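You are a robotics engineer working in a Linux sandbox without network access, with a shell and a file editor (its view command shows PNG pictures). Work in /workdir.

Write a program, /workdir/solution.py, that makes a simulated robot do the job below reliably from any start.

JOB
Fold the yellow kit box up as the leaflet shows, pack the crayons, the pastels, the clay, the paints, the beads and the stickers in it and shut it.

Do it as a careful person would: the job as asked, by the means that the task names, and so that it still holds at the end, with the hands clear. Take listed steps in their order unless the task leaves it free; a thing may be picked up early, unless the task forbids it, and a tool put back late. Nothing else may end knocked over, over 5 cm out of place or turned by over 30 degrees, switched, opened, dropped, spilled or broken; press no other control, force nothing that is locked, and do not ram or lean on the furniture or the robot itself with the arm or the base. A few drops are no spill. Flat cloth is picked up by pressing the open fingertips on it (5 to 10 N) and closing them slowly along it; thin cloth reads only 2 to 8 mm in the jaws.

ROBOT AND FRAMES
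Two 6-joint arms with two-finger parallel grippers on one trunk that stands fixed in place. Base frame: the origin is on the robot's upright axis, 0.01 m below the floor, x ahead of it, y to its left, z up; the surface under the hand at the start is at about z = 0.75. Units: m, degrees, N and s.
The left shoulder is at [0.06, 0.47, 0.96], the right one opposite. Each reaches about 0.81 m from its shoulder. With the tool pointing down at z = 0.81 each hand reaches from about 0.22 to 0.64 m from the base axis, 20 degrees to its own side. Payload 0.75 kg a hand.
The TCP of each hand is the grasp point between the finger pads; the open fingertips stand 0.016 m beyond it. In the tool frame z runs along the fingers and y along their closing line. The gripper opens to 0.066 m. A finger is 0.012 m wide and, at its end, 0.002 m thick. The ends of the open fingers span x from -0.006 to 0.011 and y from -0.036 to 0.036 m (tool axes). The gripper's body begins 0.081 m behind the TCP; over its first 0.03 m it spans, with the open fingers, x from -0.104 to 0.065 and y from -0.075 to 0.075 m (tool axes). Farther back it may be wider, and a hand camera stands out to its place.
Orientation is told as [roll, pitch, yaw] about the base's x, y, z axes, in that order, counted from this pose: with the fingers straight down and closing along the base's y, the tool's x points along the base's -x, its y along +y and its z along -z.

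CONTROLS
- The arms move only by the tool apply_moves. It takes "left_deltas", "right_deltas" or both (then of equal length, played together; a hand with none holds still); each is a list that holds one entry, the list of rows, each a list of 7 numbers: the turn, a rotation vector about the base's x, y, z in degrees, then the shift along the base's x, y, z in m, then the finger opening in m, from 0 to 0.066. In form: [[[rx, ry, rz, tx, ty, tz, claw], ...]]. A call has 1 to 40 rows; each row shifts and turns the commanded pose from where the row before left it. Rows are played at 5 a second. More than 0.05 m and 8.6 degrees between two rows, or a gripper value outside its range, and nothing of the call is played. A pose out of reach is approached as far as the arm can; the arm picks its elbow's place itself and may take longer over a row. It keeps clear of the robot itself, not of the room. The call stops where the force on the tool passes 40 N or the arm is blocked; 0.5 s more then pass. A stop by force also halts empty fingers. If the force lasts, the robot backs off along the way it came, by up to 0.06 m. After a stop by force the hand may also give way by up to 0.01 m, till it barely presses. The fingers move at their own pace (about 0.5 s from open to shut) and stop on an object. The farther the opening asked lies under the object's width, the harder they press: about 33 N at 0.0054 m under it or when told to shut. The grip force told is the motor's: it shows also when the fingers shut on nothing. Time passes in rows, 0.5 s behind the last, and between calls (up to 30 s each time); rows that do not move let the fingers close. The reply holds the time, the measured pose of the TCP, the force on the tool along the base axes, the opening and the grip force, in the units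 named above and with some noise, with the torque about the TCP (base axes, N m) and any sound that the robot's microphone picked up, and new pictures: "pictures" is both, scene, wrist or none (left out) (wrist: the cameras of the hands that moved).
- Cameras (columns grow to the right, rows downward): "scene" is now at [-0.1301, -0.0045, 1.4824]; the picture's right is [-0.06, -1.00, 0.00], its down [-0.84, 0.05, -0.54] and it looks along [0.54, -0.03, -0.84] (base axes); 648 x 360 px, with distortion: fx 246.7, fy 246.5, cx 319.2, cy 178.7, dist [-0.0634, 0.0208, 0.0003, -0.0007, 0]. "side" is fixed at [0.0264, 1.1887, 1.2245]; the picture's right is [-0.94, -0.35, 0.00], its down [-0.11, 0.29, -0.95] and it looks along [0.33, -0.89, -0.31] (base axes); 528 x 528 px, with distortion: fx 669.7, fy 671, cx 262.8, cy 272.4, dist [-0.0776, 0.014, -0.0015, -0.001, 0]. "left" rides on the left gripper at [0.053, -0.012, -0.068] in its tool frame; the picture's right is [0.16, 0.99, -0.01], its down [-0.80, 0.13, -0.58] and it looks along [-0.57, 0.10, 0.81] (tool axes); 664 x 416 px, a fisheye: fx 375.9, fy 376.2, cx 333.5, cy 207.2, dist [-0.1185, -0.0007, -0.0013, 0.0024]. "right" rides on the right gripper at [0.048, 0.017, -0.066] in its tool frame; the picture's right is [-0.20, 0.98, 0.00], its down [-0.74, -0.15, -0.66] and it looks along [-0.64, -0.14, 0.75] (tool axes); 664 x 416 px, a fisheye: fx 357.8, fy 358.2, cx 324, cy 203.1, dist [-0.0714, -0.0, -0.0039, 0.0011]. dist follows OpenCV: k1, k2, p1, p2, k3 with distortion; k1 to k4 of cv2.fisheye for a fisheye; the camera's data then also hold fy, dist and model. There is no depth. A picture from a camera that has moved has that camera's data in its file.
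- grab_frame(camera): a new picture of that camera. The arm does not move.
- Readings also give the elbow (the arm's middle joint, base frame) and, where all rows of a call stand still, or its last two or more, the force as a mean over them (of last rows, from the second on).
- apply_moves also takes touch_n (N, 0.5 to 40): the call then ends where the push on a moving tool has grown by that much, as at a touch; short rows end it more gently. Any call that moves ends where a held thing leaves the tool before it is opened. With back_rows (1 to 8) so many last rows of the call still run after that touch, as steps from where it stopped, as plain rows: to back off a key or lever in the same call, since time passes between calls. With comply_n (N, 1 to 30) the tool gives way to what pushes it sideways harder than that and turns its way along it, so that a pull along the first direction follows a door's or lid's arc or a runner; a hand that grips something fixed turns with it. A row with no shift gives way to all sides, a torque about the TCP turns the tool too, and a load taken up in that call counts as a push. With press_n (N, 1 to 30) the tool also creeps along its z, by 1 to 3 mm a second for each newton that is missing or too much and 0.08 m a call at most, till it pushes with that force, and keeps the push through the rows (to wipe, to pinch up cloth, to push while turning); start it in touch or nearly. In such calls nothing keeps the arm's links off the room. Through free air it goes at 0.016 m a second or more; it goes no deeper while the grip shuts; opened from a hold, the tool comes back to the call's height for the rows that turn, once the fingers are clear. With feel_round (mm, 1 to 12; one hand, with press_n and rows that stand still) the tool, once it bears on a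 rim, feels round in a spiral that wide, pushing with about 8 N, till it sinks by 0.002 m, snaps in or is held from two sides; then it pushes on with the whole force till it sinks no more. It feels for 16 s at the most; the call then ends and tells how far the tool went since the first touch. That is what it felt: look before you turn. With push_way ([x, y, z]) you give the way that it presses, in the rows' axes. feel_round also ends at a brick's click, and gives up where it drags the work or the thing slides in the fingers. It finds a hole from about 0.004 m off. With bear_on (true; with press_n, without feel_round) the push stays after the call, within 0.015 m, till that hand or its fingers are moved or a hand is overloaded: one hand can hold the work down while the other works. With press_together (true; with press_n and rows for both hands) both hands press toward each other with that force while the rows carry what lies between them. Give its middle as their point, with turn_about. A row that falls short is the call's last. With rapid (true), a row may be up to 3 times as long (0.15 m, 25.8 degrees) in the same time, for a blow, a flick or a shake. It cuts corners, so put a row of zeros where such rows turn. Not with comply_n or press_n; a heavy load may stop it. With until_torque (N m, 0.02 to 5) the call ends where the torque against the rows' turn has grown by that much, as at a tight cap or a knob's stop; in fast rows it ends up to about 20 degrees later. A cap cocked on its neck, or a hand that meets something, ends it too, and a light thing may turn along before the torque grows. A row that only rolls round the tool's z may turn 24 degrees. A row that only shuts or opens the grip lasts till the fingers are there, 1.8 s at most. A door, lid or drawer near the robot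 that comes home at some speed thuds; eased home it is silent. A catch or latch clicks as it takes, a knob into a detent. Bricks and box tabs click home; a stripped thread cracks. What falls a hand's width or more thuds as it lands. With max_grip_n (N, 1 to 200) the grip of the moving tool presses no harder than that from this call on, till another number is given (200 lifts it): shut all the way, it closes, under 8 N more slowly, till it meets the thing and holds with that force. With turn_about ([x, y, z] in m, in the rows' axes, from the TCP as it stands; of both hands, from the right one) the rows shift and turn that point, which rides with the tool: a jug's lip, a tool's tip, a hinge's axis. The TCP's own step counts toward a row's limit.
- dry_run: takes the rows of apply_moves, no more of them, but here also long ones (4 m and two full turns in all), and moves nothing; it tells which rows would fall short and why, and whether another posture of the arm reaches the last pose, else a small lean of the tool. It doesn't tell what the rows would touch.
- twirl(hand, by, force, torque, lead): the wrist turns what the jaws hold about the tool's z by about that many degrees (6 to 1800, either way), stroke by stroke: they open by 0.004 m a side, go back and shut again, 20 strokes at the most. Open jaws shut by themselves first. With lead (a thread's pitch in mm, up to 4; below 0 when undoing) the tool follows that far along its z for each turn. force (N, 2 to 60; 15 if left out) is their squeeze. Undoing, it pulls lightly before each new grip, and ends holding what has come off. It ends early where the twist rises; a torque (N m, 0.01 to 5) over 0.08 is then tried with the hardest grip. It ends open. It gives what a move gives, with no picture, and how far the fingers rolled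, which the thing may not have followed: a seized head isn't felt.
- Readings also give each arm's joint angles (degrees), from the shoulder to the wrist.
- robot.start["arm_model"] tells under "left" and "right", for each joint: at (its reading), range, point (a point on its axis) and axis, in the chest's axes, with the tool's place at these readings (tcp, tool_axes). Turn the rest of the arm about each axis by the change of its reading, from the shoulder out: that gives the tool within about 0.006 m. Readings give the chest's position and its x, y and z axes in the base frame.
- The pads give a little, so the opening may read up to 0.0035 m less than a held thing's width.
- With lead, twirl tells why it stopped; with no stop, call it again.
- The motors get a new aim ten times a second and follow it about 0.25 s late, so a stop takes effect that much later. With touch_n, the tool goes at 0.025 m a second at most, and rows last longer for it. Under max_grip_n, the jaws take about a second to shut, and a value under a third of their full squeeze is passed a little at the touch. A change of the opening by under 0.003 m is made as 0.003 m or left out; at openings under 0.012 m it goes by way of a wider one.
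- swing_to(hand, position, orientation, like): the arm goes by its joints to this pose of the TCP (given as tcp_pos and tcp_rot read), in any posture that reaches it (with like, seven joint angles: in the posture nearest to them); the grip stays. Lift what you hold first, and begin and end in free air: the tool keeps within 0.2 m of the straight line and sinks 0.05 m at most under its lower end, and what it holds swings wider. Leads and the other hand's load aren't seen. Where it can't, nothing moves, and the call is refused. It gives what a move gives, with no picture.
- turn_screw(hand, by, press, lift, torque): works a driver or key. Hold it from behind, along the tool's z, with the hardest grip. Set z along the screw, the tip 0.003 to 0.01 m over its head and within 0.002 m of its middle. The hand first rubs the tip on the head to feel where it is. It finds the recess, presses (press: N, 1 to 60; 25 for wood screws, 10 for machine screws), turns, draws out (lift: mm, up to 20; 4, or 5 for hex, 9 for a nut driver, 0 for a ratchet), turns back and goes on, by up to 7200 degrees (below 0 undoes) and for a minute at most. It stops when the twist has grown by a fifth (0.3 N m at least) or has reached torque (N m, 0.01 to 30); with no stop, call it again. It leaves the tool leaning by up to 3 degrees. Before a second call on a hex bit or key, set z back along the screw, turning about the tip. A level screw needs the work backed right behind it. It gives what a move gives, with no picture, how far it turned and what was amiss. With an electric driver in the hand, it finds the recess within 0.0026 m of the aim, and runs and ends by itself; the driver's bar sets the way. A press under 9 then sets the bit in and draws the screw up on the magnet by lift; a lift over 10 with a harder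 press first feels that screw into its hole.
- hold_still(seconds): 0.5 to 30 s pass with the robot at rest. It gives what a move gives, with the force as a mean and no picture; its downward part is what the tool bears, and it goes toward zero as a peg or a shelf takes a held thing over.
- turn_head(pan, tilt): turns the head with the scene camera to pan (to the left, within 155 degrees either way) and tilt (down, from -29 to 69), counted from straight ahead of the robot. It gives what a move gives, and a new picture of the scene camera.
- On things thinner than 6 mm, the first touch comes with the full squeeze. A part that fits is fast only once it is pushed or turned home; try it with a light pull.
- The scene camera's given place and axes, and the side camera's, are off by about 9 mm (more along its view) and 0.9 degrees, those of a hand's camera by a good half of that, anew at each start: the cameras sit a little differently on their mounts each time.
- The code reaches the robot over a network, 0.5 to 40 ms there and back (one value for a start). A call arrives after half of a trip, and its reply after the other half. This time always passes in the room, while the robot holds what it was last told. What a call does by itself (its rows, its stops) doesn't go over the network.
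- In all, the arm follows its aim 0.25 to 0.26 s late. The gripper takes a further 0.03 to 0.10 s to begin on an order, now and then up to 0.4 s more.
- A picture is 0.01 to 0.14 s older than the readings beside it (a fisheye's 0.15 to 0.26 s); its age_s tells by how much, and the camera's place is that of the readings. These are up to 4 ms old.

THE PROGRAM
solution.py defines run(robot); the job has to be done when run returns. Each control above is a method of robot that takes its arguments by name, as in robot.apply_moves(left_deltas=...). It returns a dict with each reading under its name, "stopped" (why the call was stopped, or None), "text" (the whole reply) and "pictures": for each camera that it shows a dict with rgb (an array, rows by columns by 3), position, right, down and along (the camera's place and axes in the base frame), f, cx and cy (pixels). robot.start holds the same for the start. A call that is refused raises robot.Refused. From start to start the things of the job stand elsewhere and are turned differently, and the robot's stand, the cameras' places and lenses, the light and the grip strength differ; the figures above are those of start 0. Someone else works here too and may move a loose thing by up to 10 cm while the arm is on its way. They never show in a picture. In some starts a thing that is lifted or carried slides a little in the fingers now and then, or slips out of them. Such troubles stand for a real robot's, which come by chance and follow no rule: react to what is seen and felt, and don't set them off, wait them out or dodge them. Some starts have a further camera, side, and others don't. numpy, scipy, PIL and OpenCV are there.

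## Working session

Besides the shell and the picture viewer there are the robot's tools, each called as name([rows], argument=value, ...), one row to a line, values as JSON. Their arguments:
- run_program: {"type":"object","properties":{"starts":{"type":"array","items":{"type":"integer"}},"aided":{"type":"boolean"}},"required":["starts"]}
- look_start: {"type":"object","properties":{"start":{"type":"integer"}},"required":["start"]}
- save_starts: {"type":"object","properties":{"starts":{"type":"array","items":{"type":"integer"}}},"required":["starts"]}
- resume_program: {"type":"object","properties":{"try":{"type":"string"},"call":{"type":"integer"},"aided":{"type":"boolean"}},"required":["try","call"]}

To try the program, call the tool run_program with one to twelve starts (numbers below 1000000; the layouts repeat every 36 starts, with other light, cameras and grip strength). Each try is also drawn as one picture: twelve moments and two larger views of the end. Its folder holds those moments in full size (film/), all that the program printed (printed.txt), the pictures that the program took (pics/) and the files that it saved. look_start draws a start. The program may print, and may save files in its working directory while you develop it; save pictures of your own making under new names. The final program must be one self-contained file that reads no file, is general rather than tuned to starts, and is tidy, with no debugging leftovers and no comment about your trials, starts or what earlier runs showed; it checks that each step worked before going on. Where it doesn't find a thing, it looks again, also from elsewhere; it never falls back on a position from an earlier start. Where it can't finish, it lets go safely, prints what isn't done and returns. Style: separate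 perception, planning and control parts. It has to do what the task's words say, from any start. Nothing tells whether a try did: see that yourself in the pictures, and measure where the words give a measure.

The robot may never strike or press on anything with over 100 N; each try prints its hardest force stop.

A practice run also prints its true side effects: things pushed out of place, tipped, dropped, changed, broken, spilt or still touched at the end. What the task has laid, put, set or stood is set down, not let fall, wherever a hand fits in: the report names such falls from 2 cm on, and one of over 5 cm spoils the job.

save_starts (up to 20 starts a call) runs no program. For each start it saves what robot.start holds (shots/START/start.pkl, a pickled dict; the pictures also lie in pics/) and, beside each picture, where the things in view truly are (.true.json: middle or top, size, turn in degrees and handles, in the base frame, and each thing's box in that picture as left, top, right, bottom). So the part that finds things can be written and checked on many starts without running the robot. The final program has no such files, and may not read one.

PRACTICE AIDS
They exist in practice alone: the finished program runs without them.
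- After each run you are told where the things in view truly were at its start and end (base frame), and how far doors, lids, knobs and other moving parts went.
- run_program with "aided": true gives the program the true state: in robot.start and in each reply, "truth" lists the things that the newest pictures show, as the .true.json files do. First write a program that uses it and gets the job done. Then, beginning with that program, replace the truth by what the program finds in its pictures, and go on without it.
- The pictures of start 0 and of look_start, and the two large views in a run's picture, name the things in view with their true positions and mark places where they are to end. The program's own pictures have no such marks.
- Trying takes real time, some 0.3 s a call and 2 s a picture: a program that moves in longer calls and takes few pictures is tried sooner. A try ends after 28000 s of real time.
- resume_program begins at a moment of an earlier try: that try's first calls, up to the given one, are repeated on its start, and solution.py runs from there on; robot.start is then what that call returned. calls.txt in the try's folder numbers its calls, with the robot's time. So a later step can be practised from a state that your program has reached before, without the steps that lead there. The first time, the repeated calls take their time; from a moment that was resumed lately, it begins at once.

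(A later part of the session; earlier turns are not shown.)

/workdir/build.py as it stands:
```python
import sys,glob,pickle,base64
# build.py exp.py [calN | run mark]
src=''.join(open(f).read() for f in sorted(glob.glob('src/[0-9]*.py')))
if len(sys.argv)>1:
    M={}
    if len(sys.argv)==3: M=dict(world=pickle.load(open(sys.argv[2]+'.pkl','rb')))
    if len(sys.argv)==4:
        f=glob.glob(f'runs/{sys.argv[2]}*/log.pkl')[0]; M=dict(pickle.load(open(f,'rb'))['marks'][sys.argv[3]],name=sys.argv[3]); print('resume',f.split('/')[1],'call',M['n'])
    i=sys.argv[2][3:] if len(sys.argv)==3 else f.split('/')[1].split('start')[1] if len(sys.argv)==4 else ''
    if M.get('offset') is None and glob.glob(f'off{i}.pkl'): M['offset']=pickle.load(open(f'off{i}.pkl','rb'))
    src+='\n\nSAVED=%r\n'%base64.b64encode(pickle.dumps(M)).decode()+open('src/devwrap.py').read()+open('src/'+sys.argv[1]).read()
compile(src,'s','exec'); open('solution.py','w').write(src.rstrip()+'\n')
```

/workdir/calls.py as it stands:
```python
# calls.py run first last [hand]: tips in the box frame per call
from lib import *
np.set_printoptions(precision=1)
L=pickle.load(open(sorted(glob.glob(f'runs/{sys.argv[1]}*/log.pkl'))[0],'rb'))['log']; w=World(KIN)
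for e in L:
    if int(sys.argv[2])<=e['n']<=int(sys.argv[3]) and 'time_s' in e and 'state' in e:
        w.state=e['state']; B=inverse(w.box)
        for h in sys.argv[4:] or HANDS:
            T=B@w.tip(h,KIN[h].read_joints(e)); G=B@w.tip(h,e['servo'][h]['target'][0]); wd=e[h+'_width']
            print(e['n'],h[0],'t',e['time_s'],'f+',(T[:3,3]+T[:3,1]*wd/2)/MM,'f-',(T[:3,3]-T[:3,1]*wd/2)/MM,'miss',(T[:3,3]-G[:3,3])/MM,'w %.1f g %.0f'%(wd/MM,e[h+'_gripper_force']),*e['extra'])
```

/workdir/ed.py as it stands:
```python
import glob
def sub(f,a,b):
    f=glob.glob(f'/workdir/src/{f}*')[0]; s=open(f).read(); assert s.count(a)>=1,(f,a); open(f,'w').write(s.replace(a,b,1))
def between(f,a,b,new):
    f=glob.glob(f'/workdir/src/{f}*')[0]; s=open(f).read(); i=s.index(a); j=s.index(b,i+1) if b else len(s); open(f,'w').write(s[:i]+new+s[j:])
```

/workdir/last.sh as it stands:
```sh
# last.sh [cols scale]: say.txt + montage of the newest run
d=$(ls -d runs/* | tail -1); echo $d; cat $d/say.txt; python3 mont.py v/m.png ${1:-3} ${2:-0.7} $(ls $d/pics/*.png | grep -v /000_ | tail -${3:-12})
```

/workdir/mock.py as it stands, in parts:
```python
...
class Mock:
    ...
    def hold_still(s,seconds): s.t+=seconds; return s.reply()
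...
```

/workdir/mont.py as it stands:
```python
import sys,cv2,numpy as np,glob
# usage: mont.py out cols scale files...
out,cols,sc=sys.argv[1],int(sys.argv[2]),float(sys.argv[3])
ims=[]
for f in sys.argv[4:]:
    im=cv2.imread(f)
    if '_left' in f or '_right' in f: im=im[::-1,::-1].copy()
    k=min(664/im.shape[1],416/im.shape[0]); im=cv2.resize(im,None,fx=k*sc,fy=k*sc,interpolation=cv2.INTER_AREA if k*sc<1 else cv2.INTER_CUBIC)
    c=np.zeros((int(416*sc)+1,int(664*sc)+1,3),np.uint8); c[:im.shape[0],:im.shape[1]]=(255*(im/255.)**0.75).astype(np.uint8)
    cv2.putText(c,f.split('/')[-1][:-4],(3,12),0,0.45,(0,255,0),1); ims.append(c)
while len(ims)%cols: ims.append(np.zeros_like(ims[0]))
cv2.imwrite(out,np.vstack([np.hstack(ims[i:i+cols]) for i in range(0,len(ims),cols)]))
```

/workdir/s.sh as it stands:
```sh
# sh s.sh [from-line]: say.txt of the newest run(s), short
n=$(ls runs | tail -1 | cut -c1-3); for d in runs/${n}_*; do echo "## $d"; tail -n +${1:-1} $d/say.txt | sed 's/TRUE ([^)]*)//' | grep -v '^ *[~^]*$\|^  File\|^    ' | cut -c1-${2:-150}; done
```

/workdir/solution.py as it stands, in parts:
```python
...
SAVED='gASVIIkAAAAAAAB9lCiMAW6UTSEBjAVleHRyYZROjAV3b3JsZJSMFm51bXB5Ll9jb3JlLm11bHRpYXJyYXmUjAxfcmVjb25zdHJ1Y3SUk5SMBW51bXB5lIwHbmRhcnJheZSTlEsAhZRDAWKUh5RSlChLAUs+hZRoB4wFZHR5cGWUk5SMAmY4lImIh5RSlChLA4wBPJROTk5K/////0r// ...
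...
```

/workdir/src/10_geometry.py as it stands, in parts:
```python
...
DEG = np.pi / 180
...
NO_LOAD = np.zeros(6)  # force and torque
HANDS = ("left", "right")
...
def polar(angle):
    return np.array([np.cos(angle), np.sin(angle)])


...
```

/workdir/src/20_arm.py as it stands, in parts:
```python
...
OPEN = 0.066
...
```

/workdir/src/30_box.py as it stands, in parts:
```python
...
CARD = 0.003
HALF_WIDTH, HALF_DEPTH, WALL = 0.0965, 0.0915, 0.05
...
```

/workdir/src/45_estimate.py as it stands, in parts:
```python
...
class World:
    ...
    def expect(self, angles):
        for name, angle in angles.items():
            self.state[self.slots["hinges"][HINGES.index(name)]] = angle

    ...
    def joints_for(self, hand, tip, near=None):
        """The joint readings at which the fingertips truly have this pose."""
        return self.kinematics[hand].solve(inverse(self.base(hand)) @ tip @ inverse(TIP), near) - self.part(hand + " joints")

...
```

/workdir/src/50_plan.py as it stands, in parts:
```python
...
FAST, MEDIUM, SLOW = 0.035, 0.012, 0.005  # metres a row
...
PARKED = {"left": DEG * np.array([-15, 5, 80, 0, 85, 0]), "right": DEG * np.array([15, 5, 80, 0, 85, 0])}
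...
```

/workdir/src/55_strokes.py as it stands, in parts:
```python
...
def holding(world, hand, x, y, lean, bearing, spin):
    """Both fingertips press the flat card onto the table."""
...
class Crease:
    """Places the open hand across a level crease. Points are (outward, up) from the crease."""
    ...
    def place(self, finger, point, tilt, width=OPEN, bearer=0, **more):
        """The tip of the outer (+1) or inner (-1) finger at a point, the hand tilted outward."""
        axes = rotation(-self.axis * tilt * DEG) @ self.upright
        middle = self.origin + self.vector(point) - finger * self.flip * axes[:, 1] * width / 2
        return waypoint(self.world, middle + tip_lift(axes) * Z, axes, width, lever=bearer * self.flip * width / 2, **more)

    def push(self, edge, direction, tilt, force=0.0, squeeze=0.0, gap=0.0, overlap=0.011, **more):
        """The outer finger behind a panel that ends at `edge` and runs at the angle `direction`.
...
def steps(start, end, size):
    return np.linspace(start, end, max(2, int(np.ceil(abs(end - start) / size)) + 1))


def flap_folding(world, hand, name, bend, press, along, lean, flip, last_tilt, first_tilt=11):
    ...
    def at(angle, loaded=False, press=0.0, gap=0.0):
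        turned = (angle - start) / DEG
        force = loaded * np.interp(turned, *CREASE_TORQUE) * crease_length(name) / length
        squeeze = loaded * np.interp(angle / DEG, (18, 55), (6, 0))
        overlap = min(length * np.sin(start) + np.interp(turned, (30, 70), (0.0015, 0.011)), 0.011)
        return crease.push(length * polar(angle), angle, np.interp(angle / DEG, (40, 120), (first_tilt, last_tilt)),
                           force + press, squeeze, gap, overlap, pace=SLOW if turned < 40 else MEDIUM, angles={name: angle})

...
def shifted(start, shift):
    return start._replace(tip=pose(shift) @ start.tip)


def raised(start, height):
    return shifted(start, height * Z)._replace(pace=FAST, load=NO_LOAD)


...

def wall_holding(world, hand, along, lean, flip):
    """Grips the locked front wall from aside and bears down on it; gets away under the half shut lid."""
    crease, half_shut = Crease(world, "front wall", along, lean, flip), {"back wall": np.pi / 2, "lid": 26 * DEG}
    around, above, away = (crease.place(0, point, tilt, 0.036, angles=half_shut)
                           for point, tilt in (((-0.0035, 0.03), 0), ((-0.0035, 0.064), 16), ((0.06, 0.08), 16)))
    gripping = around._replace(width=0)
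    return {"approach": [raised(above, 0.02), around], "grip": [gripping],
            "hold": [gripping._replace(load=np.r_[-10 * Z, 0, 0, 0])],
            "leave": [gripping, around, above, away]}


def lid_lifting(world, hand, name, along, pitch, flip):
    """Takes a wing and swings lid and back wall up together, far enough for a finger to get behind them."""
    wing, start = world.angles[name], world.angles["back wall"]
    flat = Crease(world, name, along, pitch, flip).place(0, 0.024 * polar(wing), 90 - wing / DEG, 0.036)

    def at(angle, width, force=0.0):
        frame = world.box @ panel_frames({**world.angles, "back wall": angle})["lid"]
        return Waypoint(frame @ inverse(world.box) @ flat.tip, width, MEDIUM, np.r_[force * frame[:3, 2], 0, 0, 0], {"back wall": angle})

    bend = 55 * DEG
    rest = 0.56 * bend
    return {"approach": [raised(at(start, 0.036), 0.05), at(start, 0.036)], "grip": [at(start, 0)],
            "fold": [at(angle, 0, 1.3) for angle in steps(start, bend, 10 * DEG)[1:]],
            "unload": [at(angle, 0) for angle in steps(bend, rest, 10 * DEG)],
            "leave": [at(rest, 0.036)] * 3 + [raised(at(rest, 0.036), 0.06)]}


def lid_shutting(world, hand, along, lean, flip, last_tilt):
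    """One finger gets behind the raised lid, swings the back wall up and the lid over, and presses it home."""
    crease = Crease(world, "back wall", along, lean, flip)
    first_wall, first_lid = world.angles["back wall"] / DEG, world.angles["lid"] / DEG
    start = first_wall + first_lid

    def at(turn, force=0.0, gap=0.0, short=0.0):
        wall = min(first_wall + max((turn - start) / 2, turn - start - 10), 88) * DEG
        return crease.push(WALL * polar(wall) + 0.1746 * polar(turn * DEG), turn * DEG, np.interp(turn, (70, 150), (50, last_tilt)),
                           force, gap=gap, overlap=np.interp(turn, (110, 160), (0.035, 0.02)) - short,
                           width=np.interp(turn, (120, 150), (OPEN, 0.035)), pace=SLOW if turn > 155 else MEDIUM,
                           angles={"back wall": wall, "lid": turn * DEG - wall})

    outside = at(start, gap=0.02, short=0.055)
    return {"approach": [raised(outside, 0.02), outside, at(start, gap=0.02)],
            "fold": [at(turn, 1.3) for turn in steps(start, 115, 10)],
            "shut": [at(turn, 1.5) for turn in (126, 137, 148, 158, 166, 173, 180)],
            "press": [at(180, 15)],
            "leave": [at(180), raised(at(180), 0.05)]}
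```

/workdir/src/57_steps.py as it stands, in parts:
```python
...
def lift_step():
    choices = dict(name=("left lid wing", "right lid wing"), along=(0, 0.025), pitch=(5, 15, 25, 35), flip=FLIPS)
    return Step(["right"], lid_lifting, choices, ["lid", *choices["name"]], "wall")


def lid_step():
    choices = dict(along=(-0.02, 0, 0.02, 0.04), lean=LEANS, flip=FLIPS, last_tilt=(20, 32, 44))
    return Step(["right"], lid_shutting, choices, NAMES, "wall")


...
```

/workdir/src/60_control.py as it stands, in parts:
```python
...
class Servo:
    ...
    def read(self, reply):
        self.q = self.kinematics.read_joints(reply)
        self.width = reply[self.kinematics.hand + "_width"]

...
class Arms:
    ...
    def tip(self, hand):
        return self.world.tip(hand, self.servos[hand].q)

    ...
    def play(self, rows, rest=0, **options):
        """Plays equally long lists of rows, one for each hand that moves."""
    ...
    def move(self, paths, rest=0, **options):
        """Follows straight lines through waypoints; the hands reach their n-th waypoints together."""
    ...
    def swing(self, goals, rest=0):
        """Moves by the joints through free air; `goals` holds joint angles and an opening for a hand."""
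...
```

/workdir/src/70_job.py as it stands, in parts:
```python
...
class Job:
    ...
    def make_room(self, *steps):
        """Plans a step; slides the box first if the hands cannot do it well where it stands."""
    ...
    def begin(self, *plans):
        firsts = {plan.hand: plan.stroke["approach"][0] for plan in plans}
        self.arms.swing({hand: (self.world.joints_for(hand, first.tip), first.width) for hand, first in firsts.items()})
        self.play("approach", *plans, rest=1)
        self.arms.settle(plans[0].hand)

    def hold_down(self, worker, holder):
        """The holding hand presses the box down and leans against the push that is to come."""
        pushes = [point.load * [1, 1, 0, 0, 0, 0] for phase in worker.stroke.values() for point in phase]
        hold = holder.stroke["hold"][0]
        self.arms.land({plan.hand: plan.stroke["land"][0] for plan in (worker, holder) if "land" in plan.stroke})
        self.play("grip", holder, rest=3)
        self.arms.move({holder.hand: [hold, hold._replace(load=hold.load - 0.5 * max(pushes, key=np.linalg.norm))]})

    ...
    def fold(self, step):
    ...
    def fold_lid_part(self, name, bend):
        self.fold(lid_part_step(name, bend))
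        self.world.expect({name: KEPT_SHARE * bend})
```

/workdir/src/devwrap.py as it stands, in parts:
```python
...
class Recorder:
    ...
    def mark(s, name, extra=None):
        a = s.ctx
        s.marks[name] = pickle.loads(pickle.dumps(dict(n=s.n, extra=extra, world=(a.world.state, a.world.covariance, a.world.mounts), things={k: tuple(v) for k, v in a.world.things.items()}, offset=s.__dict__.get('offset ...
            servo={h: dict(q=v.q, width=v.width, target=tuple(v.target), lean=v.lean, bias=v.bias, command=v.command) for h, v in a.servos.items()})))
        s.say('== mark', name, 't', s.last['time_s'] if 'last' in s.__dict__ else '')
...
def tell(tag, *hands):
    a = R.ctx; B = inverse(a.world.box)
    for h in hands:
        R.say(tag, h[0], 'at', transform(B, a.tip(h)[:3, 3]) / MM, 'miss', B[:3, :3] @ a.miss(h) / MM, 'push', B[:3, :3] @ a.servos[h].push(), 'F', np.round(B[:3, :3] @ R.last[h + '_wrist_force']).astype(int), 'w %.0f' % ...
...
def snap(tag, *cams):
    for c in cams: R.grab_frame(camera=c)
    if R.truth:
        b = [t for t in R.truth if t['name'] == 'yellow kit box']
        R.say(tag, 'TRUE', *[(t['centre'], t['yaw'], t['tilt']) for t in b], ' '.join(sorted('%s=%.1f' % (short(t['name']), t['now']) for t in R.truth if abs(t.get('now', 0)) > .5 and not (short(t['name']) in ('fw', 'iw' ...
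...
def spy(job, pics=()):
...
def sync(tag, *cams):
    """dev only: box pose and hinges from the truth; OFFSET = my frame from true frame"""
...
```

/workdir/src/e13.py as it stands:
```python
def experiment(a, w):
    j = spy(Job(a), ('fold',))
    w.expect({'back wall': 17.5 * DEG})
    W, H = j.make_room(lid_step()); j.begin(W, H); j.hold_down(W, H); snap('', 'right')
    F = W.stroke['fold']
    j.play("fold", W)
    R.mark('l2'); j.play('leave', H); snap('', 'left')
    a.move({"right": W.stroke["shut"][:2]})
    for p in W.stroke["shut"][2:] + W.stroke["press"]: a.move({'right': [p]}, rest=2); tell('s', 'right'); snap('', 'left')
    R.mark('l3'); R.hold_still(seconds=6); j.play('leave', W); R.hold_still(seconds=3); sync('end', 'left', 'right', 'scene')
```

View /workdir/v/m.png

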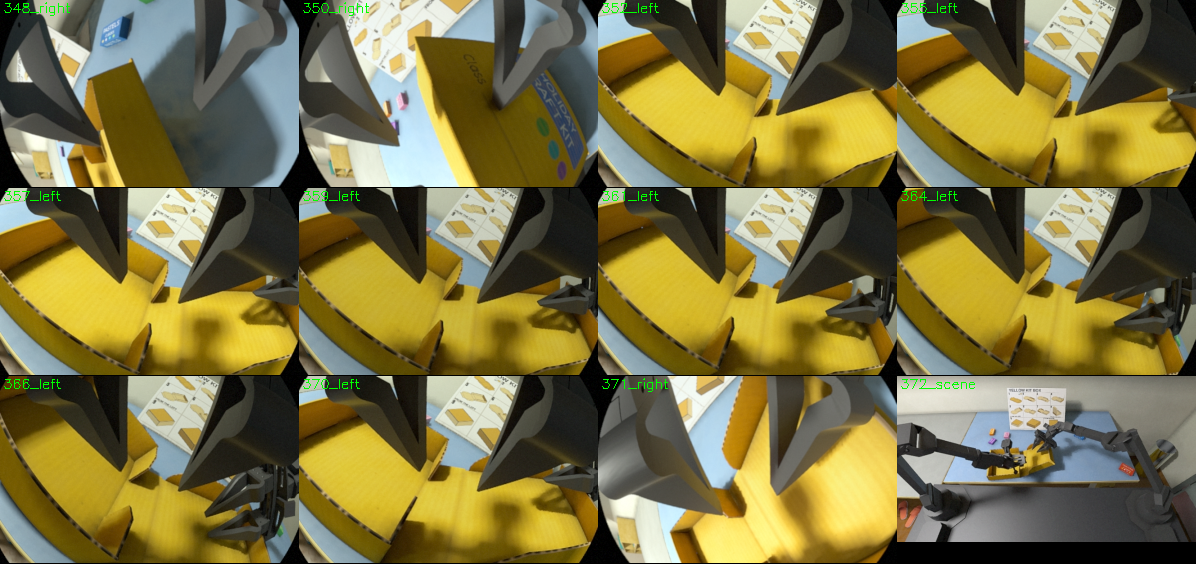

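```bash
cd /workdir && python3 - <<'E'
from ed import *
s=open('src/55_strokes.py').read(); i=s.index('def lid_shutting')
open('src/55_strokes.py','w').write(s[:i]+'''def lid_shutting(world, hand, along, lean, flip, last_tilt):
    """One finger gets behind the raised lid and swings it up with the back wall. Then both fingertips
    straddle the ridge between lid and flap and press it straight down, so that the box needs no holding."""
    crease, straddle = Crease(world, "back wall", along, lean, flip), 0.026
    first_wall, first_lid, flap = (world.angles[name] / DEG for name in ("back wall", "lid", "lid flap"))
    start = first_wall + first_lid

    def at(turn, force=0.0, gap=0.0, short=0.0):
        wall = min(first_wall + max((turn - start) / 2, turn - start - 10), 89) * DEG
        seated = straddle * np.sin((flap - max(180 - last_tilt - turn, 0)) * DEG) / np.sin(flap * DEG)
        return crease.push(WALL * polar(wall) + 0.1746 * polar(turn * DEG), turn * DEG, np.interp(turn, (60, 95), (50, last_tilt)),
                           force, np.interp(turn, (98, 112, 125, 180), (0, 3.5, 2, 0)), gap,
                           np.interp(turn, (70, 95), (0.035, seated)) - short,
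                           width=np.interp(turn, (85, 103), (OPEN, straddle)), pace=SLOW if turn > 155 else MEDIUM,
                           angles={"back wall": wall, "lid": turn * DEG - wall})

    outside = at(start, gap=0.02, short=0.055)
    return {"approach": [raised(outside, 0.02), outside, at(start, gap=0.02)],
            "fold": [at(turn, 1.3) for turn in steps(start, 114, 9)],
            "shut": [at(turn, 1.3) for turn in steps(123, 180, 9)],
            "press": [at(180, 15)],
            "leave": [at(180), raised(at(180), 0.05)]}


''')
sub('57','last_tilt=(20, 32, 44)','last_tilt=(18, 27, 36)')
E
python3 build.py e13.py 045_start9 l1 && python3 mock.py 9 && cat /tmp/mock/say.txt | grep plan
```

```text
resume 045_start9 call 289
ok time 45 calls 21 pics 13
[289] plan r 0.54 [-0.02, -10, -1, 36] l 1.40 [0.04, 38, 1]
```

resume_program(try="045_start9", call=289, aided=true)

```text
start 9: the program ran to its end; ended at 591 s after 31 calls; force stops 0; side effects: kit box lid is still touched; picture: runs/048_start9/film.png
truly, at the start (base frame, m): yellow kit box middle [0.421, 0.06, 0.745], turned -173.0 degrees; crayons middle [0.346, -0.393, 0.752], turned -129.0 degrees; yellow kit box inside top [0.421, 0.058, 0.746], turned -173.0 degrees; pastels middle [0.629, -0.228, 0.753], turned -126.0 degrees; clay middle [0.633, -0.349, 0.754], turned -35.0 degrees; paints middle [0.657, 0.436, 0.753], turned -178.0 degrees; beads middle [0.622, 0.316, 0.754], turned -177.0 degrees; stickers middle [0.562, 0.41, 0.751], turned 159.0 degrees; yellow kit box right front ear middle [0.286, 0.161, 0.745], turned to -0.0 degrees (shut 90.0, open 0.0); yellow kit box front wall middle [0.407, 0.176, 0.745], turned to -0.0 degrees (shut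 90.0, open 0.0); yellow kit box wall top middle [0.403, 0.204, 0.745], turned to -0.0 degrees (shut 90.0, open 0.0); yellow kit box right side middle [0.3, 0.045, 0.745], turned to 0.0 degrees (shut 90.0, open 0.0); yellow kit box inner wall middle [0.4, 0.232, 0.745], turned to 0.0 degrees (shut 90.0, open 0.0); yellow kit box left front ear middle [0.527, 0.191, 0.745], turned to -0.0 degrees (shut 90.0, open 0.0); yellow kit box right back ear middle [0.315, -0.071, 0.745], turned to 0.0 degrees (shut 90.0, open 0.0); yellow kit box left side middle [0.542, 0.075, 0.745], turned to 0.0 degrees (shut 90.0, open 0.0)
truly, at the end (base frame, m): yellow kit box middle [0.38, 0.017, 0.745], turned -177.0 degrees; crayons middle [0.339, -0.492, 0.752], turned -128.0 degrees; yellow kit box inside top [0.38, 0.015, 0.746], turned -177.0 degrees; pastels middle [0.629, -0.228, 0.753], turned -126.0 degrees; clay middle [0.633, -0.349, 0.754], turned -35.0 degrees; paints middle [0.657, 0.436, 0.753], turned -178.0 degrees; beads middle [0.622, 0.316, 0.754], turned -177.0 degrees; stickers middle [0.562, 0.41, 0.751], turned 159.0 degrees; yellow kit box lid flap middle [0.377, 0.088, 0.828], turned to 101.8 degrees (shut 90.0, open 0.0); yellow kit box lid middle [0.381, 0.004, 0.822], turned to 76.3 degrees (shut 90.0, open 0.0); yellow kit box wall top middle [0.376, 0.105, 0.796], turned to 77.0 degrees (shut 90.0, open 0.0); yellow kit box right front ear middle [0.308, 0.102, 0.77], turned to 89.6 degrees (shut 90.0, open 0.0); yellow kit box inner wall middle [0.376, 0.101, 0.772], turned to 102.0 degrees (shut 90.0, open 0.0); yellow kit box left lid wing middle [0.47, 0.017, 0.804], turned to 97.5 degrees (shut 90.0, open 0.0); yellow kit box front wall middle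 [0.376, 0.108, 0.77], turned to 89.6 degrees (shut 90.0, open 0.0); yellow kit box left side middle [0.477, 0.021, 0.77], turned to 89.5 degrees (shut 90.0, open 0.0)
truly, parts that move: yellow kit box right front ear turns from 90 (shut) to 0 (open) degrees: -0 at the start, -0 to 89.7 on the way, 89.6 at the end; yellow kit box front wall turns from 90 (shut) to 0 (open) degrees: -0 at the start, -0 to 90.1 on the way, 89.6 at the end; yellow kit box wall top turns from 90 (shut) to 0 (open) degrees: -0 at the start, -0 to 77.9 on the way, 77 at the end; yellow kit box right side turns from 90 (shut) to 0 (open) degrees: 0 at the start, 0 to 88.8 on the way, 88.8 at the end; yellow kit box inner wall turns from 90 (shut) to 0 (open) degrees: 0 at the start, 0 to 102.7 on the way, 102 at the end; yellow kit box left front ear turns from 90 (shut) to 0 (open) degrees: -0 at the start, -0 to 89.7 on the way, 89.7 at the end; yellow kit box right back ear turns from 90 (shut) to 0 (open) degrees: 0 at the start, 0 to 0 on the way, 0 at the end; yellow kit box left side turns from 90 (shut) to 0 (open) degrees: 0 at the start, 0 to 89.5 on the way, 89.5 at the end
```

```bash
cd /workdir && sh s.sh 1 170; sh last.sh 4 0.45 12 >/dev/null
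```

```text
## runs/048_start9
[289] plan r 0.54 [-0.02, -10, -1, 36] l 1.40 [0.04, 38, 1]
[295]   l=-1.8 lf=101.9
[296] fold r at [-18.8  21.3 193.2] miss [ 1.2 -1.2 -3.6] push [ 0.   0.7 -1.2] F [11  8  3] w 27
[297] fold  l=22.6 lf=122.4 llw=97.5
[297] == mark l2 t 562.8
[299]   l=22.8 lf=122.3 llw=97.5 rlw=94.8
[301] s r at [-19.3 -29.7 154.7] miss [ 0.7 -0.2 -2.9] push [ 0.2  0.7 -0.6] F [6 6 2] w 26
[302]   l=50.3 lf=102.3 llw=97.5 rlw=94.7
[303] s r at [-21.1 -40.1 136.3] miss [-1.1  2.5 -4.8] push [0.9 1.2 0.6] F [8 7 2] w 26
[304]   l=58.7 lf=102.1 llw=97.5 rlw=94.7
[305] s r at [-23.7 -51.4 121.8] miss [-3.7  1.4 -0.8] push [ 0.7  0.7 -1.1] F [3 4 3] w 26
[306]   l=65.1 lf=102.0 llw=97.5
[307] s r at [-22.9 -59.8 100.2] miss [-2.9  0.5 -2.8] push [ 0.6  0.6 -0.6] F [-2  0  4] w 26
[308]   l=74.2 lf=101.9 llw=97.5
[309] s r at [-22.  -63.3  79. ] miss [-2.   1.7 -3.4] push [ 0.5  0.3 -0.4] F [8 9 3] w 26
[310]   l=83.1 lf=101.8 llw=97.5
[311] s r at [-22.5 -65.   58.2] miss [-2.5  1.7 -3.2] push [ 0.4  0.1 -0.4] F [5 6 4] w 26
[312]   l=91.8 lf=101.7 llw=97.5
[313] s r at [-22.6 -64.   56.4] miss [-2.6  2.8 -4.9] push [  1.1   1.  -12.3] F [-7 -7 16] w 24
[314]   l=92.3 lf=101.5 llw=97.5
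[314] == mark l3 t 579.2
[320] end  l=76.3 lf=101.8 llw=97.5
```

View /workdir/v/m.png

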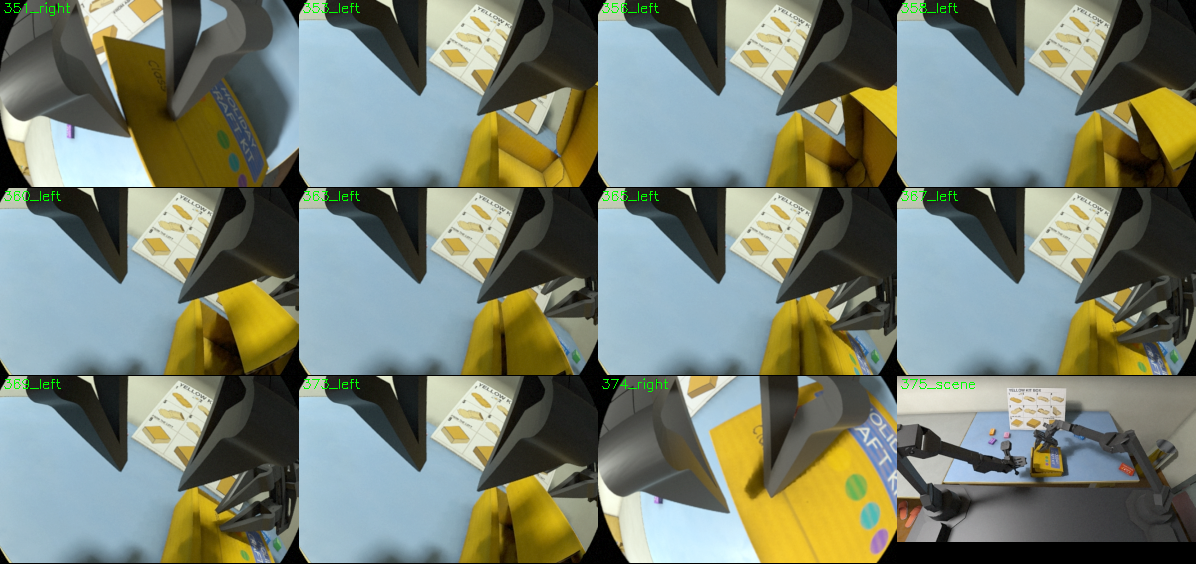

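```bash
cd /workdir && python3 - <<'E'
from ed import *
between('55','def wall_holding','def lid_lifting','''def wall_holding(world, hand, along, lean, flip):
    """Grips the locked front wall from aside and bears down on it. Later the hand leans out of the lid's way
    and saddles the wall, so that the lid's flap slides in over the back of the inner finger."""
    crease, half_shut = Crease(world, "front wall", along, lean, flip), {"back wall": np.pi / 2, "lid": 26 * DEG}
    around, above = (crease.place(0, (-0.0035, up), tilt, 0.036, angles=half_shut) for up, tilt in ((0.03, 0), (0.064, 16)))
    gripping = around._replace(width=0)
    saddle = Crease(world, "front wall", along, lean / 3, flip).place(
        1, (CARD / 2, 0.034), 44, 0.02, pace=SLOW, force=-7 * Z, angles={**half_shut, "lid": 48 * DEG})
    return {"approach": [raised(above, 0.02), around], "grip": [gripping],
            "hold": [gripping._replace(load=np.r_[-10 * Z, 0, 0, 0])],
            "leave": [gripping, around, above],
            "guide": [raised(saddle, 0.03), saddle],
            "withdraw": [shifted(saddle, -distance * saddle.tip[:3, 2])._replace(load=NO_LOAD) for distance in (0, 0.04)]}


''')
sub('55','''            "shut": [at(turn, 1.3) for turn in steps(123, 180, 9)],
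            "press": [at(180, 15)],''','''            "shut": [at(turn, 1.3) for turn in steps(123, 172, 9)],
            "press": [at(180, 2), at(180, 15)],''')
E
cat > src/e13.py <<'E'
def experiment(a, w):
    j = spy(Job(a), ())
    name = pickle.loads(base64.b64decode(SAVED)).get('name')
    if name == 'b1':
        for tag, n, b in (('w3', 'lid flap', 150), ('w1', 'left lid wing', 160), ('w2', 'right lid wing', 160)):
            j.fold_lid_part(n, b * DEG); sync(tag, 'right'); R.mark(tag)
        j.fold(lift_step()); sync('l1', 'left', 'right'); w.expect({'back wall': 17.5 * DEG}); R.mark('l1')
    W, H = j.make_room(lid_step()); j.begin(W, H); j.hold_down(W, H)
    j.play("fold", W); j.play('leave', H); j.play('guide', H, rest=2); tell('g', 'left'); snap('', 'left')
    a.move({"right": W.stroke["shut"][:3]})
    for p in W.stroke["shut"][3:]: a.move({'right': [p]}, rest=2); tell('s', 'right'); snap('', 'left')
    j.play('withdraw', H); snap('', 'left'); R.mark('l2')
    for p in W.stroke["press"]: a.move({'right': [p]}, rest=2); tell('p', 'right'); snap('', 'left')
    R.mark('l3'); R.hold_still(seconds=6); j.play('leave', W); R.hold_still(seconds=3); sync('end', 'left', 'right', 'scene')
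E
python3 build.py e13.py 040_start9 b1 && python3 mock.py 9 && cat /tmp/mock/say.txt | grep plan
```

```text
resume 040_start9 call 187
ok time 291 calls 141 pics 22
[187] plan r 0.05 ['lid flap', -0.05, 0, -1, 20] l 1.30 [0.04, 0.17, 28, -25, 180]
[213] plan r 0.10 ['left lid wing', 0, 10, 1, 20] l 1.30 [0.04, 0.17, 28, -25, 180]
[239] plan l 0.05 ['right side', 0, 0, -1]
[251] plan r 0.21 ['right lid wing', 0.025, 10, -1, 20] l 0.37 [0.0, 0.17, 28, -25, 180]
[277] plan l 0.12 ['right side', -0.05, 0, -1]
[289] plan r 0.08 ['right lid wing', 0, 25, -1] l 0.84 [0.03, 30, 1]
[305] plan r 0.05 ['right side', 0.05, 0, 1]
[317] plan r 0.36 [-0.02, -20, -1, 36] l 0.74 [0.05, 30, 1]
```

resume_program(try="040_start9", call=187, aided=true)

```text
start 9: the program ran to its end; ended at 565 s after 100 calls; force stops 1, the hardest at 40 N; side effects: none; picture: runs/049_start9/film.png
truly, at the start (base frame, m): yellow kit box middle [0.421, 0.06, 0.745], turned -173.0 degrees; crayons middle [0.346, -0.393, 0.752], turned -129.0 degrees; yellow kit box inside top [0.421, 0.058, 0.746], turned -173.0 degrees; pastels middle [0.629, -0.228, 0.753], turned -126.0 degrees; clay middle [0.633, -0.349, 0.754], turned -35.0 degrees; paints middle [0.657, 0.436, 0.753], turned -178.0 degrees; beads middle [0.622, 0.316, 0.754], turned -177.0 degrees; stickers middle [0.562, 0.41, 0.751], turned 159.0 degrees; yellow kit box right front ear middle [0.286, 0.161, 0.745], turned to -0.0 degrees (shut 90.0, open 0.0); yellow kit box front wall middle [0.407, 0.176, 0.745], turned to -0.0 degrees (shut 90.0, open 0.0); yellow kit box wall top middle [0.403, 0.204, 0.745], turned to -0.0 degrees (shut 90.0, open 0.0); yellow kit box right side middle [0.3,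 0.045, 0.745], turned to 0.0 degrees (shut 90.0, open 0.0); yellow kit box inner wall middle [0.4, 0.232, 0.745], turned to 0.0 degrees (shut 90.0, open 0.0); yellow kit box left front ear middle [0.527, 0.191, 0.745], turned to -0.0 degrees (shut 90.0, open 0.0); yellow kit box right back ear middle [0.315, -0.071, 0.745], turned to 0.0 degrees (shut 90.0, open 0.0); yellow kit box left side middle [0.542, 0.075, 0.745], turned to 0.0 degrees (shut 90.0, open 0.0)
truly, at the end (base frame, m): yellow kit box middle [0.448, -0.024, 0.745], turned 170.0 degrees; crayons middle [0.339, -0.492, 0.752], turned -128.0 degrees; yellow kit box inside top [0.448, -0.026, 0.746], turned 170.0 degrees; pastels middle [0.629, -0.228, 0.753], turned -126.0 degrees; clay middle [0.633, -0.349, 0.754], turned -35.0 degrees; paints middle [0.657, 0.436, 0.753], turned -178.0 degrees; beads middle [0.622, 0.316, 0.754], turned -177.0 degrees; stickers middle [0.562, 0.41, 0.751], turned 159.0 degrees; yellow kit box right front ear middle [0.397, 0.074, 0.77], turned to 89.6 degrees (shut 90.0, open 0.0); yellow kit box right side middle [0.353, -0.008, 0.77], turned to 89.1 degrees (shut 90.0, open 0.0); yellow kit box wall top middle [0.464, 0.063, 0.796], turned to 78.5 degrees (shut 90.0, open 0.0); yellow kit box front wall middle [0.464, 0.066, 0.77], turned to 89.6 degrees (shut 90.0, open 0.0); yellow kit box inner wall middle [0.463, 0.059, 0.772], turned to 100.6 degrees (shut 90.0, open 0.0); yellow kit box right back ear middle [0.365, -0.1, 0.77], turned to 89.3 degrees (shut 90.0, open 0.0); yellow kit box back wall middle [0.428, -0.139, 0.751], turned to 13.0 degrees (shut 90.0, open 0.0); yellow kit box left back ear middle [0.501, -0.126, 0.771], turned to 85.1 degrees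 (shut 90.0, open 0.0)
truly, parts that move: yellow kit box right front ear turns from 90 (shut) to 0 (open) degrees: -0 at the start, -0 to 89.7 on the way, 89.6 at the end; yellow kit box front wall turns from 90 (shut) to 0 (open) degrees: -0 at the start, -0 to 90.1 on the way, 89.6 at the end; yellow kit box wall top turns from 90 (shut) to 0 (open) degrees: -0 at the start, -0 to 79.3 on the way, 78.5 at the end; yellow kit box right side turns from 90 (shut) to 0 (open) degrees: 0 at the start, 0 to 89.1 on the way, 89.1 at the end; yellow kit box inner wall turns from 90 (shut) to 0 (open) degrees: 0 at the start, 0 to 101.2 on the way, 100.6 at the end; yellow kit box left front ear turns from 90 (shut) to 0 (open) degrees: -0 at the start, -0 to 89.6 on the way, 89.6 at the end; yellow kit box right back ear turns from 90 (shut) to 0 (open) degrees: 0 at the start, 0 to 89.5 on the way, 89.3 at the end; yellow kit box left side turns from 90 (shut) to 0 (open) degrees: 0 at the start, 0 to 88.8 on the way, 88.8 at the end
```

```bash
cd /workdir && sh s.sh 1 130 | grep -v 'rise\|mark'; sh last.sh 4 0.45 12 >/dev/null
```

```text
## runs/049_start9
[187] plan r 0.05 ['lid flap', -0.05, 0, -1, 20] l 1.30 [0.04, 0.17, 28, -25, 180]
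[194] wedge 0.1 in 1.5
[205] w3  lbe=85.0 lf=91.0 rbe=89.5
[205] plan r 0.10 ['left lid wing', 0, 10, 1, 20] l 1.46 [0.04, 0.17, 28, -25, 180]
[213] wedge 0.6 in 4.3
[220] wedge 2.7 in 2.3
[230] w1  lbe=85.0 lf=90.9 llw=98.3 rbe=89.5
[230] plan l 0.05 ['right side', 0, 0, -1]
[238] dragged  lf=90.9 rbe=89.4
[238] drag error [ 1.3 -2. ] -0.2
[238] plan r 0.24 ['right lid wing', 0.025, 10, -1, 20] l 0.38 [0.0, 0.17, 28, -25, 180]
[245] wedge 0.5 in 2.9
[257] w2  lbe=85.0 lf=90.9 llw=98.2 rbe=89.4 rlw=3.9
[257] plan l 0.09 ['right side', -0.05, 0, -1]
[269] dragged  rbe=89.4 rlw=3.9
[269] drag error [-0.1  0.1] 0.6
[269] plan r 0.25 ['left lid wing', 0.025, 35, -1] l 0.89 [0.04, 30, 1]
[281] l1  l=-2.0 lf=90.8 llw=97.6
[281] plan r 0.04 ['right side', 0.05, 0, 1]
[287]    ! ['stops so far: 1, the hardest at 40 N', 'stopped in row 2 (right hand): the force on the tool passed its limit at 40 N
[287] ems() if k not in ('motion', 'bend', 'press')]) for p in plans]); return begin(*plans)
<run_path>.Failure: stopped in row 2 (right hand): the force on the tool passed its limit at 40 N (the readings are from after the
```

View /workdir/v/m.png

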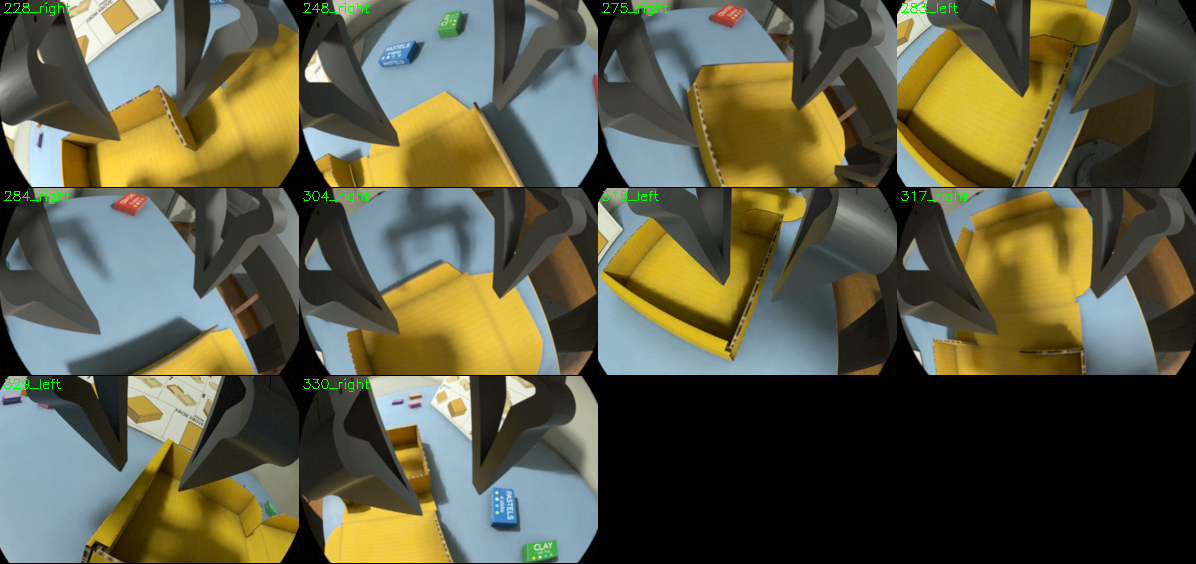

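```bash
cd /workdir && grep -n 'rise\|wedge' runs/049_start9/say.txt | tr '\n' ';'; echo; python3 calls.py 049 244 252 right; python3 calls.py 049 283 287 right
```

```text
2:[194] wedge 0.1 in 1.5;3:[195] rise 1.3 in 1.5;4:[196] rise 3.5 in 1.6;8:[213] wedge 0.6 in 4.3;9:[214] rise 4.0 in 4.8;10:[220] wedge 2.7 in 2.3;11:[221] rise 5.6 in 2.6;18:[245] wedge 0.5 in 2.9;19:[246] rise 1.1 in 2.9;20:[247] rise 1.2 in 3.2;21:[248] rise 3.9 in 3.2;
244 r t 480.3 f+ [ 79.9 255.   14. ] f- [144.8 255.5   1.7] miss [1.1 2.3 0. ] w 66.1 g 0
245 r t 483.6 f+ [ 69.  254.9  15.1] f- [133.8 254.3   2.2] miss [-2.9  1.6  0.9] w 66.1 g 0
246 r t 484.6 f+ [ 68.9 255.   15.5] f- [133.7 254.3   2.7] miss [-2.9  1.6 -2.1] w 66.1 g 0
247 r t 485.5 f+ [ 68.6 254.9  15.6] f- [133.4 254.2   2.8] miss [-3.2  1.6 -4.5] w 66.1 g 0
248 r t 486.4 f+ [ 68.6 254.9  18.3] f- [133.4 254.3   5.5] miss [-3.2  1.6 -4.1] w 66.1 g 0
249 r t 487.9 f+ [ 77.3 250.5  16. ] f- [142.1 250.7   3.1] miss [ 1.7 -2.4  0.8] w 66.1 g 0
250 r t 491.2 f+ [ 67.7 253.5  15.5] f- [132.6 253.2   2.7] miss [-0.9  0.3  1.4] w 66.1 g 0
251 r t 492.8 f+ [ 65.3 253.6  27.3] f- [130.2 253.7  15. ] miss [ 1.8  0.7 -5.8] w 66.1 g 0
252 r t 496.1 f+ [ -5.4 260.   33. ] f- [ 56.9 259.9  10.9] miss [-0.9  7.  -4.6] w 66.1 g 0
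283 r t 561.2 f+ [112.3  29.4  62.1] f- [67.5 29.3 64.3] miss [ -7.1 -20.7  31.7] w 44.8 g 0
284 r t 562.2 f+ [115.9  30.7  59.2] f- [71.1 30.6 61. ] miss [ -3.4 -19.4  28.6] w 44.8 g 0
285 r t 563.1 f+ [118.   33.2  55.7] f- [73.3 33.  57.5] miss [ -1.3 -16.9  25.1] w 44.8 g 0
286 r t 564.0 f+ [119.9  35.9  53.4] f- [75.1 35.2 55. ] miss [  0.5 -14.5  22.7] w 44.8 g 0
287 r t 564.9 f+ [121.6  38.7  51.2] f- [76.8 37.7 52.7] miss [  2.2 -11.8  20.4] w 44.8 g 0 stops so far: 1, the hardest at 40 N stopped in row 2 (right hand): the force on the tool passed its limit at 40 N (the readings are from after the stop) (hand on the other arm); the commanded pose is now the measured one
```

```bash
cd /workdir && python3 - <<'E'
from ed import *
sub('55','np.interp(angle / DEG, (18, 55), (6, 0))','np.interp(angle / DEG, (28, 68), (6, 0))')
sub('70','''        firsts = {plan.hand: plan.stroke["approach"][0] for plan in plans}
        self.arms.swing({hand: (self.world.joints_for(hand, first.tip), first.width) for hand, first in firsts.items()})
''','''        firsts = {plan.hand: plan.stroke["approach"][0] for plan in plans}
        self.arms.swing({hand: (self.world.joints_for(hand, firsts[hand].tip), firsts[hand].width) if hand in firsts
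                         else (PARKED[hand], OPEN) for hand in HANDS})
''')
E
sed -i "s/if name == 'b1'/if name == 'w1'/; s/(('w3', 'lid flap', 150), ('w1', 'left lid wing', 160), ('w2', 'right lid wing', 160))/(('w2', 'right lid wing', 160),)/" src/e13.py; python3 build.py e13.py 049_start9 w1 && python3 mock.py 9
```

```text
resume 049_start9 call 230
ok time 183 calls 91 pics 20
```

resume_program(try="049_start9", call=230, aided=true)

```text
start 9: the program ran to its end; ended at 620 s after 91 calls; force stops 1, the hardest at 40 N; side effects: kit box lid is still touched; picture: runs/050_start9/film.png
truly, at the start (base frame, m): yellow kit box middle [0.421, 0.06, 0.745], turned -173.0 degrees; crayons middle [0.346, -0.393, 0.752], turned -129.0 degrees; yellow kit box inside top [0.421, 0.058, 0.746], turned -173.0 degrees; pastels middle [0.629, -0.228, 0.753], turned -126.0 degrees; clay middle [0.633, -0.349, 0.754], turned -35.0 degrees; paints middle [0.657, 0.436, 0.753], turned -178.0 degrees; beads middle [0.622, 0.316, 0.754], turned -177.0 degrees; stickers middle [0.562, 0.41, 0.751], turned 159.0 degrees; yellow kit box right front ear middle [0.286, 0.161, 0.745], turned to -0.0 degrees (shut 90.0, open 0.0); yellow kit box front wall middle [0.407, 0.176, 0.745], turned to -0.0 degrees (shut 90.0, open 0.0); yellow kit box wall top middle [0.403, 0.204, 0.745], turned to -0.0 degrees (shut 90.0, open 0.0); yellow kit box right side middle [0.3, 0.045, 0.745], turned to 0.0 degrees (shut 90.0, open 0.0); yellow kit box inner wall middle [0.4, 0.232, 0.745], turned to 0.0 degrees (shut 90.0, open 0.0); yellow kit box left front ear middle [0.527, 0.191, 0.745], turned to -0.0 degrees (shut 90.0, open 0.0); yellow kit box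 right back ear middle [0.315, -0.071, 0.745], turned to 0.0 degrees (shut 90.0, open 0.0); yellow kit box left side middle [0.542, 0.075, 0.745], turned to 0.0 degrees (shut 90.0, open 0.0)
truly, at the end (base frame, m): yellow kit box middle [0.438, -0.13, 0.745], turned 174.0 degrees; crayons middle [0.339, -0.492, 0.752], turned -128.0 degrees; yellow kit box inside top [0.438, -0.132, 0.747], turned 174.0 degrees; pastels middle [0.629, -0.228, 0.753], turned -126.0 degrees; clay middle [0.633, -0.349, 0.754], turned -35.0 degrees; paints middle [0.657, 0.436, 0.753], turned -178.0 degrees; beads middle [0.622, 0.316, 0.754], turned -177.0 degrees; stickers middle [0.562, 0.41, 0.751], turned 159.0 degrees; yellow kit box lid flap middle [0.445, -0.066, 0.858], turned to 91.2 degrees (shut 90.0, open 0.0); yellow kit box wall top middle [0.447, -0.042, 0.796], turned to 77.7 degrees (shut 90.0, open 0.0); yellow kit box front wall middle [0.448, -0.039, 0.77], turned to 89.6 degrees (shut 90.0, open 0.0); yellow kit box inner wall middle [0.447, -0.046, 0.772], turned to 101.3 degrees (shut 90.0, open 0.0); yellow kit box lid middle [0.436, -0.151, 0.836], turned to 67.6 degrees (shut 90.0, open 0.0); yellow kit box left lid wing middle [0.526, -0.148, 0.82], turned to 97.3 degrees (shut 90.0, open 0.0); yellow kit box right side middle [0.342, -0.12, 0.77], turned to 89.1 degrees (shut 90.0, open 0.0); yellow kit box right lid wing middle [0.325, -0.136, 0.838], turned to -2.0 degrees (shut 90.0, open 0.0)
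truly, parts that move: yellow kit box right front ear turns from 90 (shut) to 0 (open) degrees: -0 at the start, -0 to 90 on the way, 89.6 at the end; yellow kit box front wall turns from 90 (shut) to 0 (open) degrees: -0 at the start, -0 to 90.5 on the way, 89.6 at the end; yellow kit box wall top turns from 90 (shut) to 0 (open) degrees: -0 at the start, -0 to 79.3 on the way, 77.7 at the end; yellow kit box right side turns from 90 (shut) to 0 (open) degrees: 0 at the start, 0 to 89.1 on the way, 89.1 at the end; yellow kit box inner wall turns from 90 (shut) to 0 (open) degrees: 0 at the start, 0 to 101.9 on the way, 101.3 at the end; yellow kit box left front ear turns from 90 (shut) to 0 (open) degrees: -0 at the start, -0 to 89.6 on the way, 89.6 at the end; yellow kit box right back ear turns from 90 (shut) to 0 (open) degrees: 0 at the start, 0 to 89.5 on the way, 89.3 at the end; yellow kit box left side turns from 90 (shut) to 0 (open) degrees: 0 at the start, 0 to 89.2 on the way, 89.2 at the end
```

```bash
cd /workdir && sh s.sh 1 130 | grep -v 'rise\|drag'; sh last.sh 4 0.45 12 >/dev/null
```

```text
## runs/050_start9
[230] plan l 0.05 ['right side', 0, 0, -1]
[241] plan r 0.28 ['right lid wing', 0.025, 10, -1, 20] l 0.38 [0.0, 0.17, 28, -25, 180]
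[247] wedge 0.6 in 3.0
[259] w2  lbe=85.0 lf=90.9 llw=98.2 rbe=89.4 rlw=8.0
[259] == mark w2 t 509.0
[259] plan l 0.09 ['right side', -0.05, 0, -1]
[267] plan r 0.26 ['left lid wing', 0.025, 35, -1] l 0.93 [0.03, 30, 1]
[283] l1  lf=90.8 llw=97.3
[283] == mark l1 t 555.9
[283] plan r 0.04 ['right side', 0.05, 0, 1]
[291] plan r 0.10 [-0.02, -10, -1, 36] l 0.66 [0.05, 30, 1]
[299] g l at [ 46.3 -83.8  58.5] miss [-3.7  2.  15.5] push [ -2.7   3.8 -16.9] F [ 12 -14  26] w 18
[300]   l=23.1 lf=115.8 llw=97.3
[302] s r at [-19.5 -40.7 137.9] miss [ 0.5  2.  -3. ] push [-0.5 -0.7 -0.9] F [5 5 3] w 25
[303]   l=57.7 lf=91.3 llw=97.3
[304] s r at [-21.2 -50.3 120.9] miss [-1.2  2.6 -1.5] push [-0.6 -1.3 -1.7] F [3 4 5] w 25
[305]   l=65.6 lf=91.2 llw=97.3
[306] s r at [-23.5 -57.9 101.3] miss [-3.5  2.6 -1.3] push [-0.3 -1.3 -1.6] F [0 1 5] w 25
[307]   l=74.0 lf=104.1 llw=97.3
[308] s r at [-23.9 -62.1  83.3] miss [-3.9  3.   1.3] push [-0.8 -2.1 -3.5] F [5 6 8] w 25
[309]   l=81.5 lf=116.6 llw=97.3
[311]   l=82.3 lf=95.4 llw=97.3
[311] == mark l2 t 608.7
[312] p r at [-24.2 -65.7  64.4] miss [-4.2  1.   3.1] push [ 0.4 -0.5 -5.1] F [ 0  3 10] w 26
[313]   l=89.5 lf=90.9 llw=97.3
[314] p r at [-24.3 -63.5  63.6] miss [-4.3  3.2  2.3] push [ -0.1  -1.5 -16.9] F [ 1  5 28] w 25
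[315]   l=89.4 lf=90.9 llw=97.3
[315] == mark l3 t 612.1
[316]    ! ['stops so far: 1, the hardest at 40 N', 'stopped (right hand): the force on the tool passed its limit at 40 N (the rea
[317]    ! ['stops so far: 1, the hardest at 40 N']
[318]    ! ['stops so far: 1, the hardest at 40 N']
[321] end  l=67.6 lf=91.2 llw=97.3 rlw=-2.0
```

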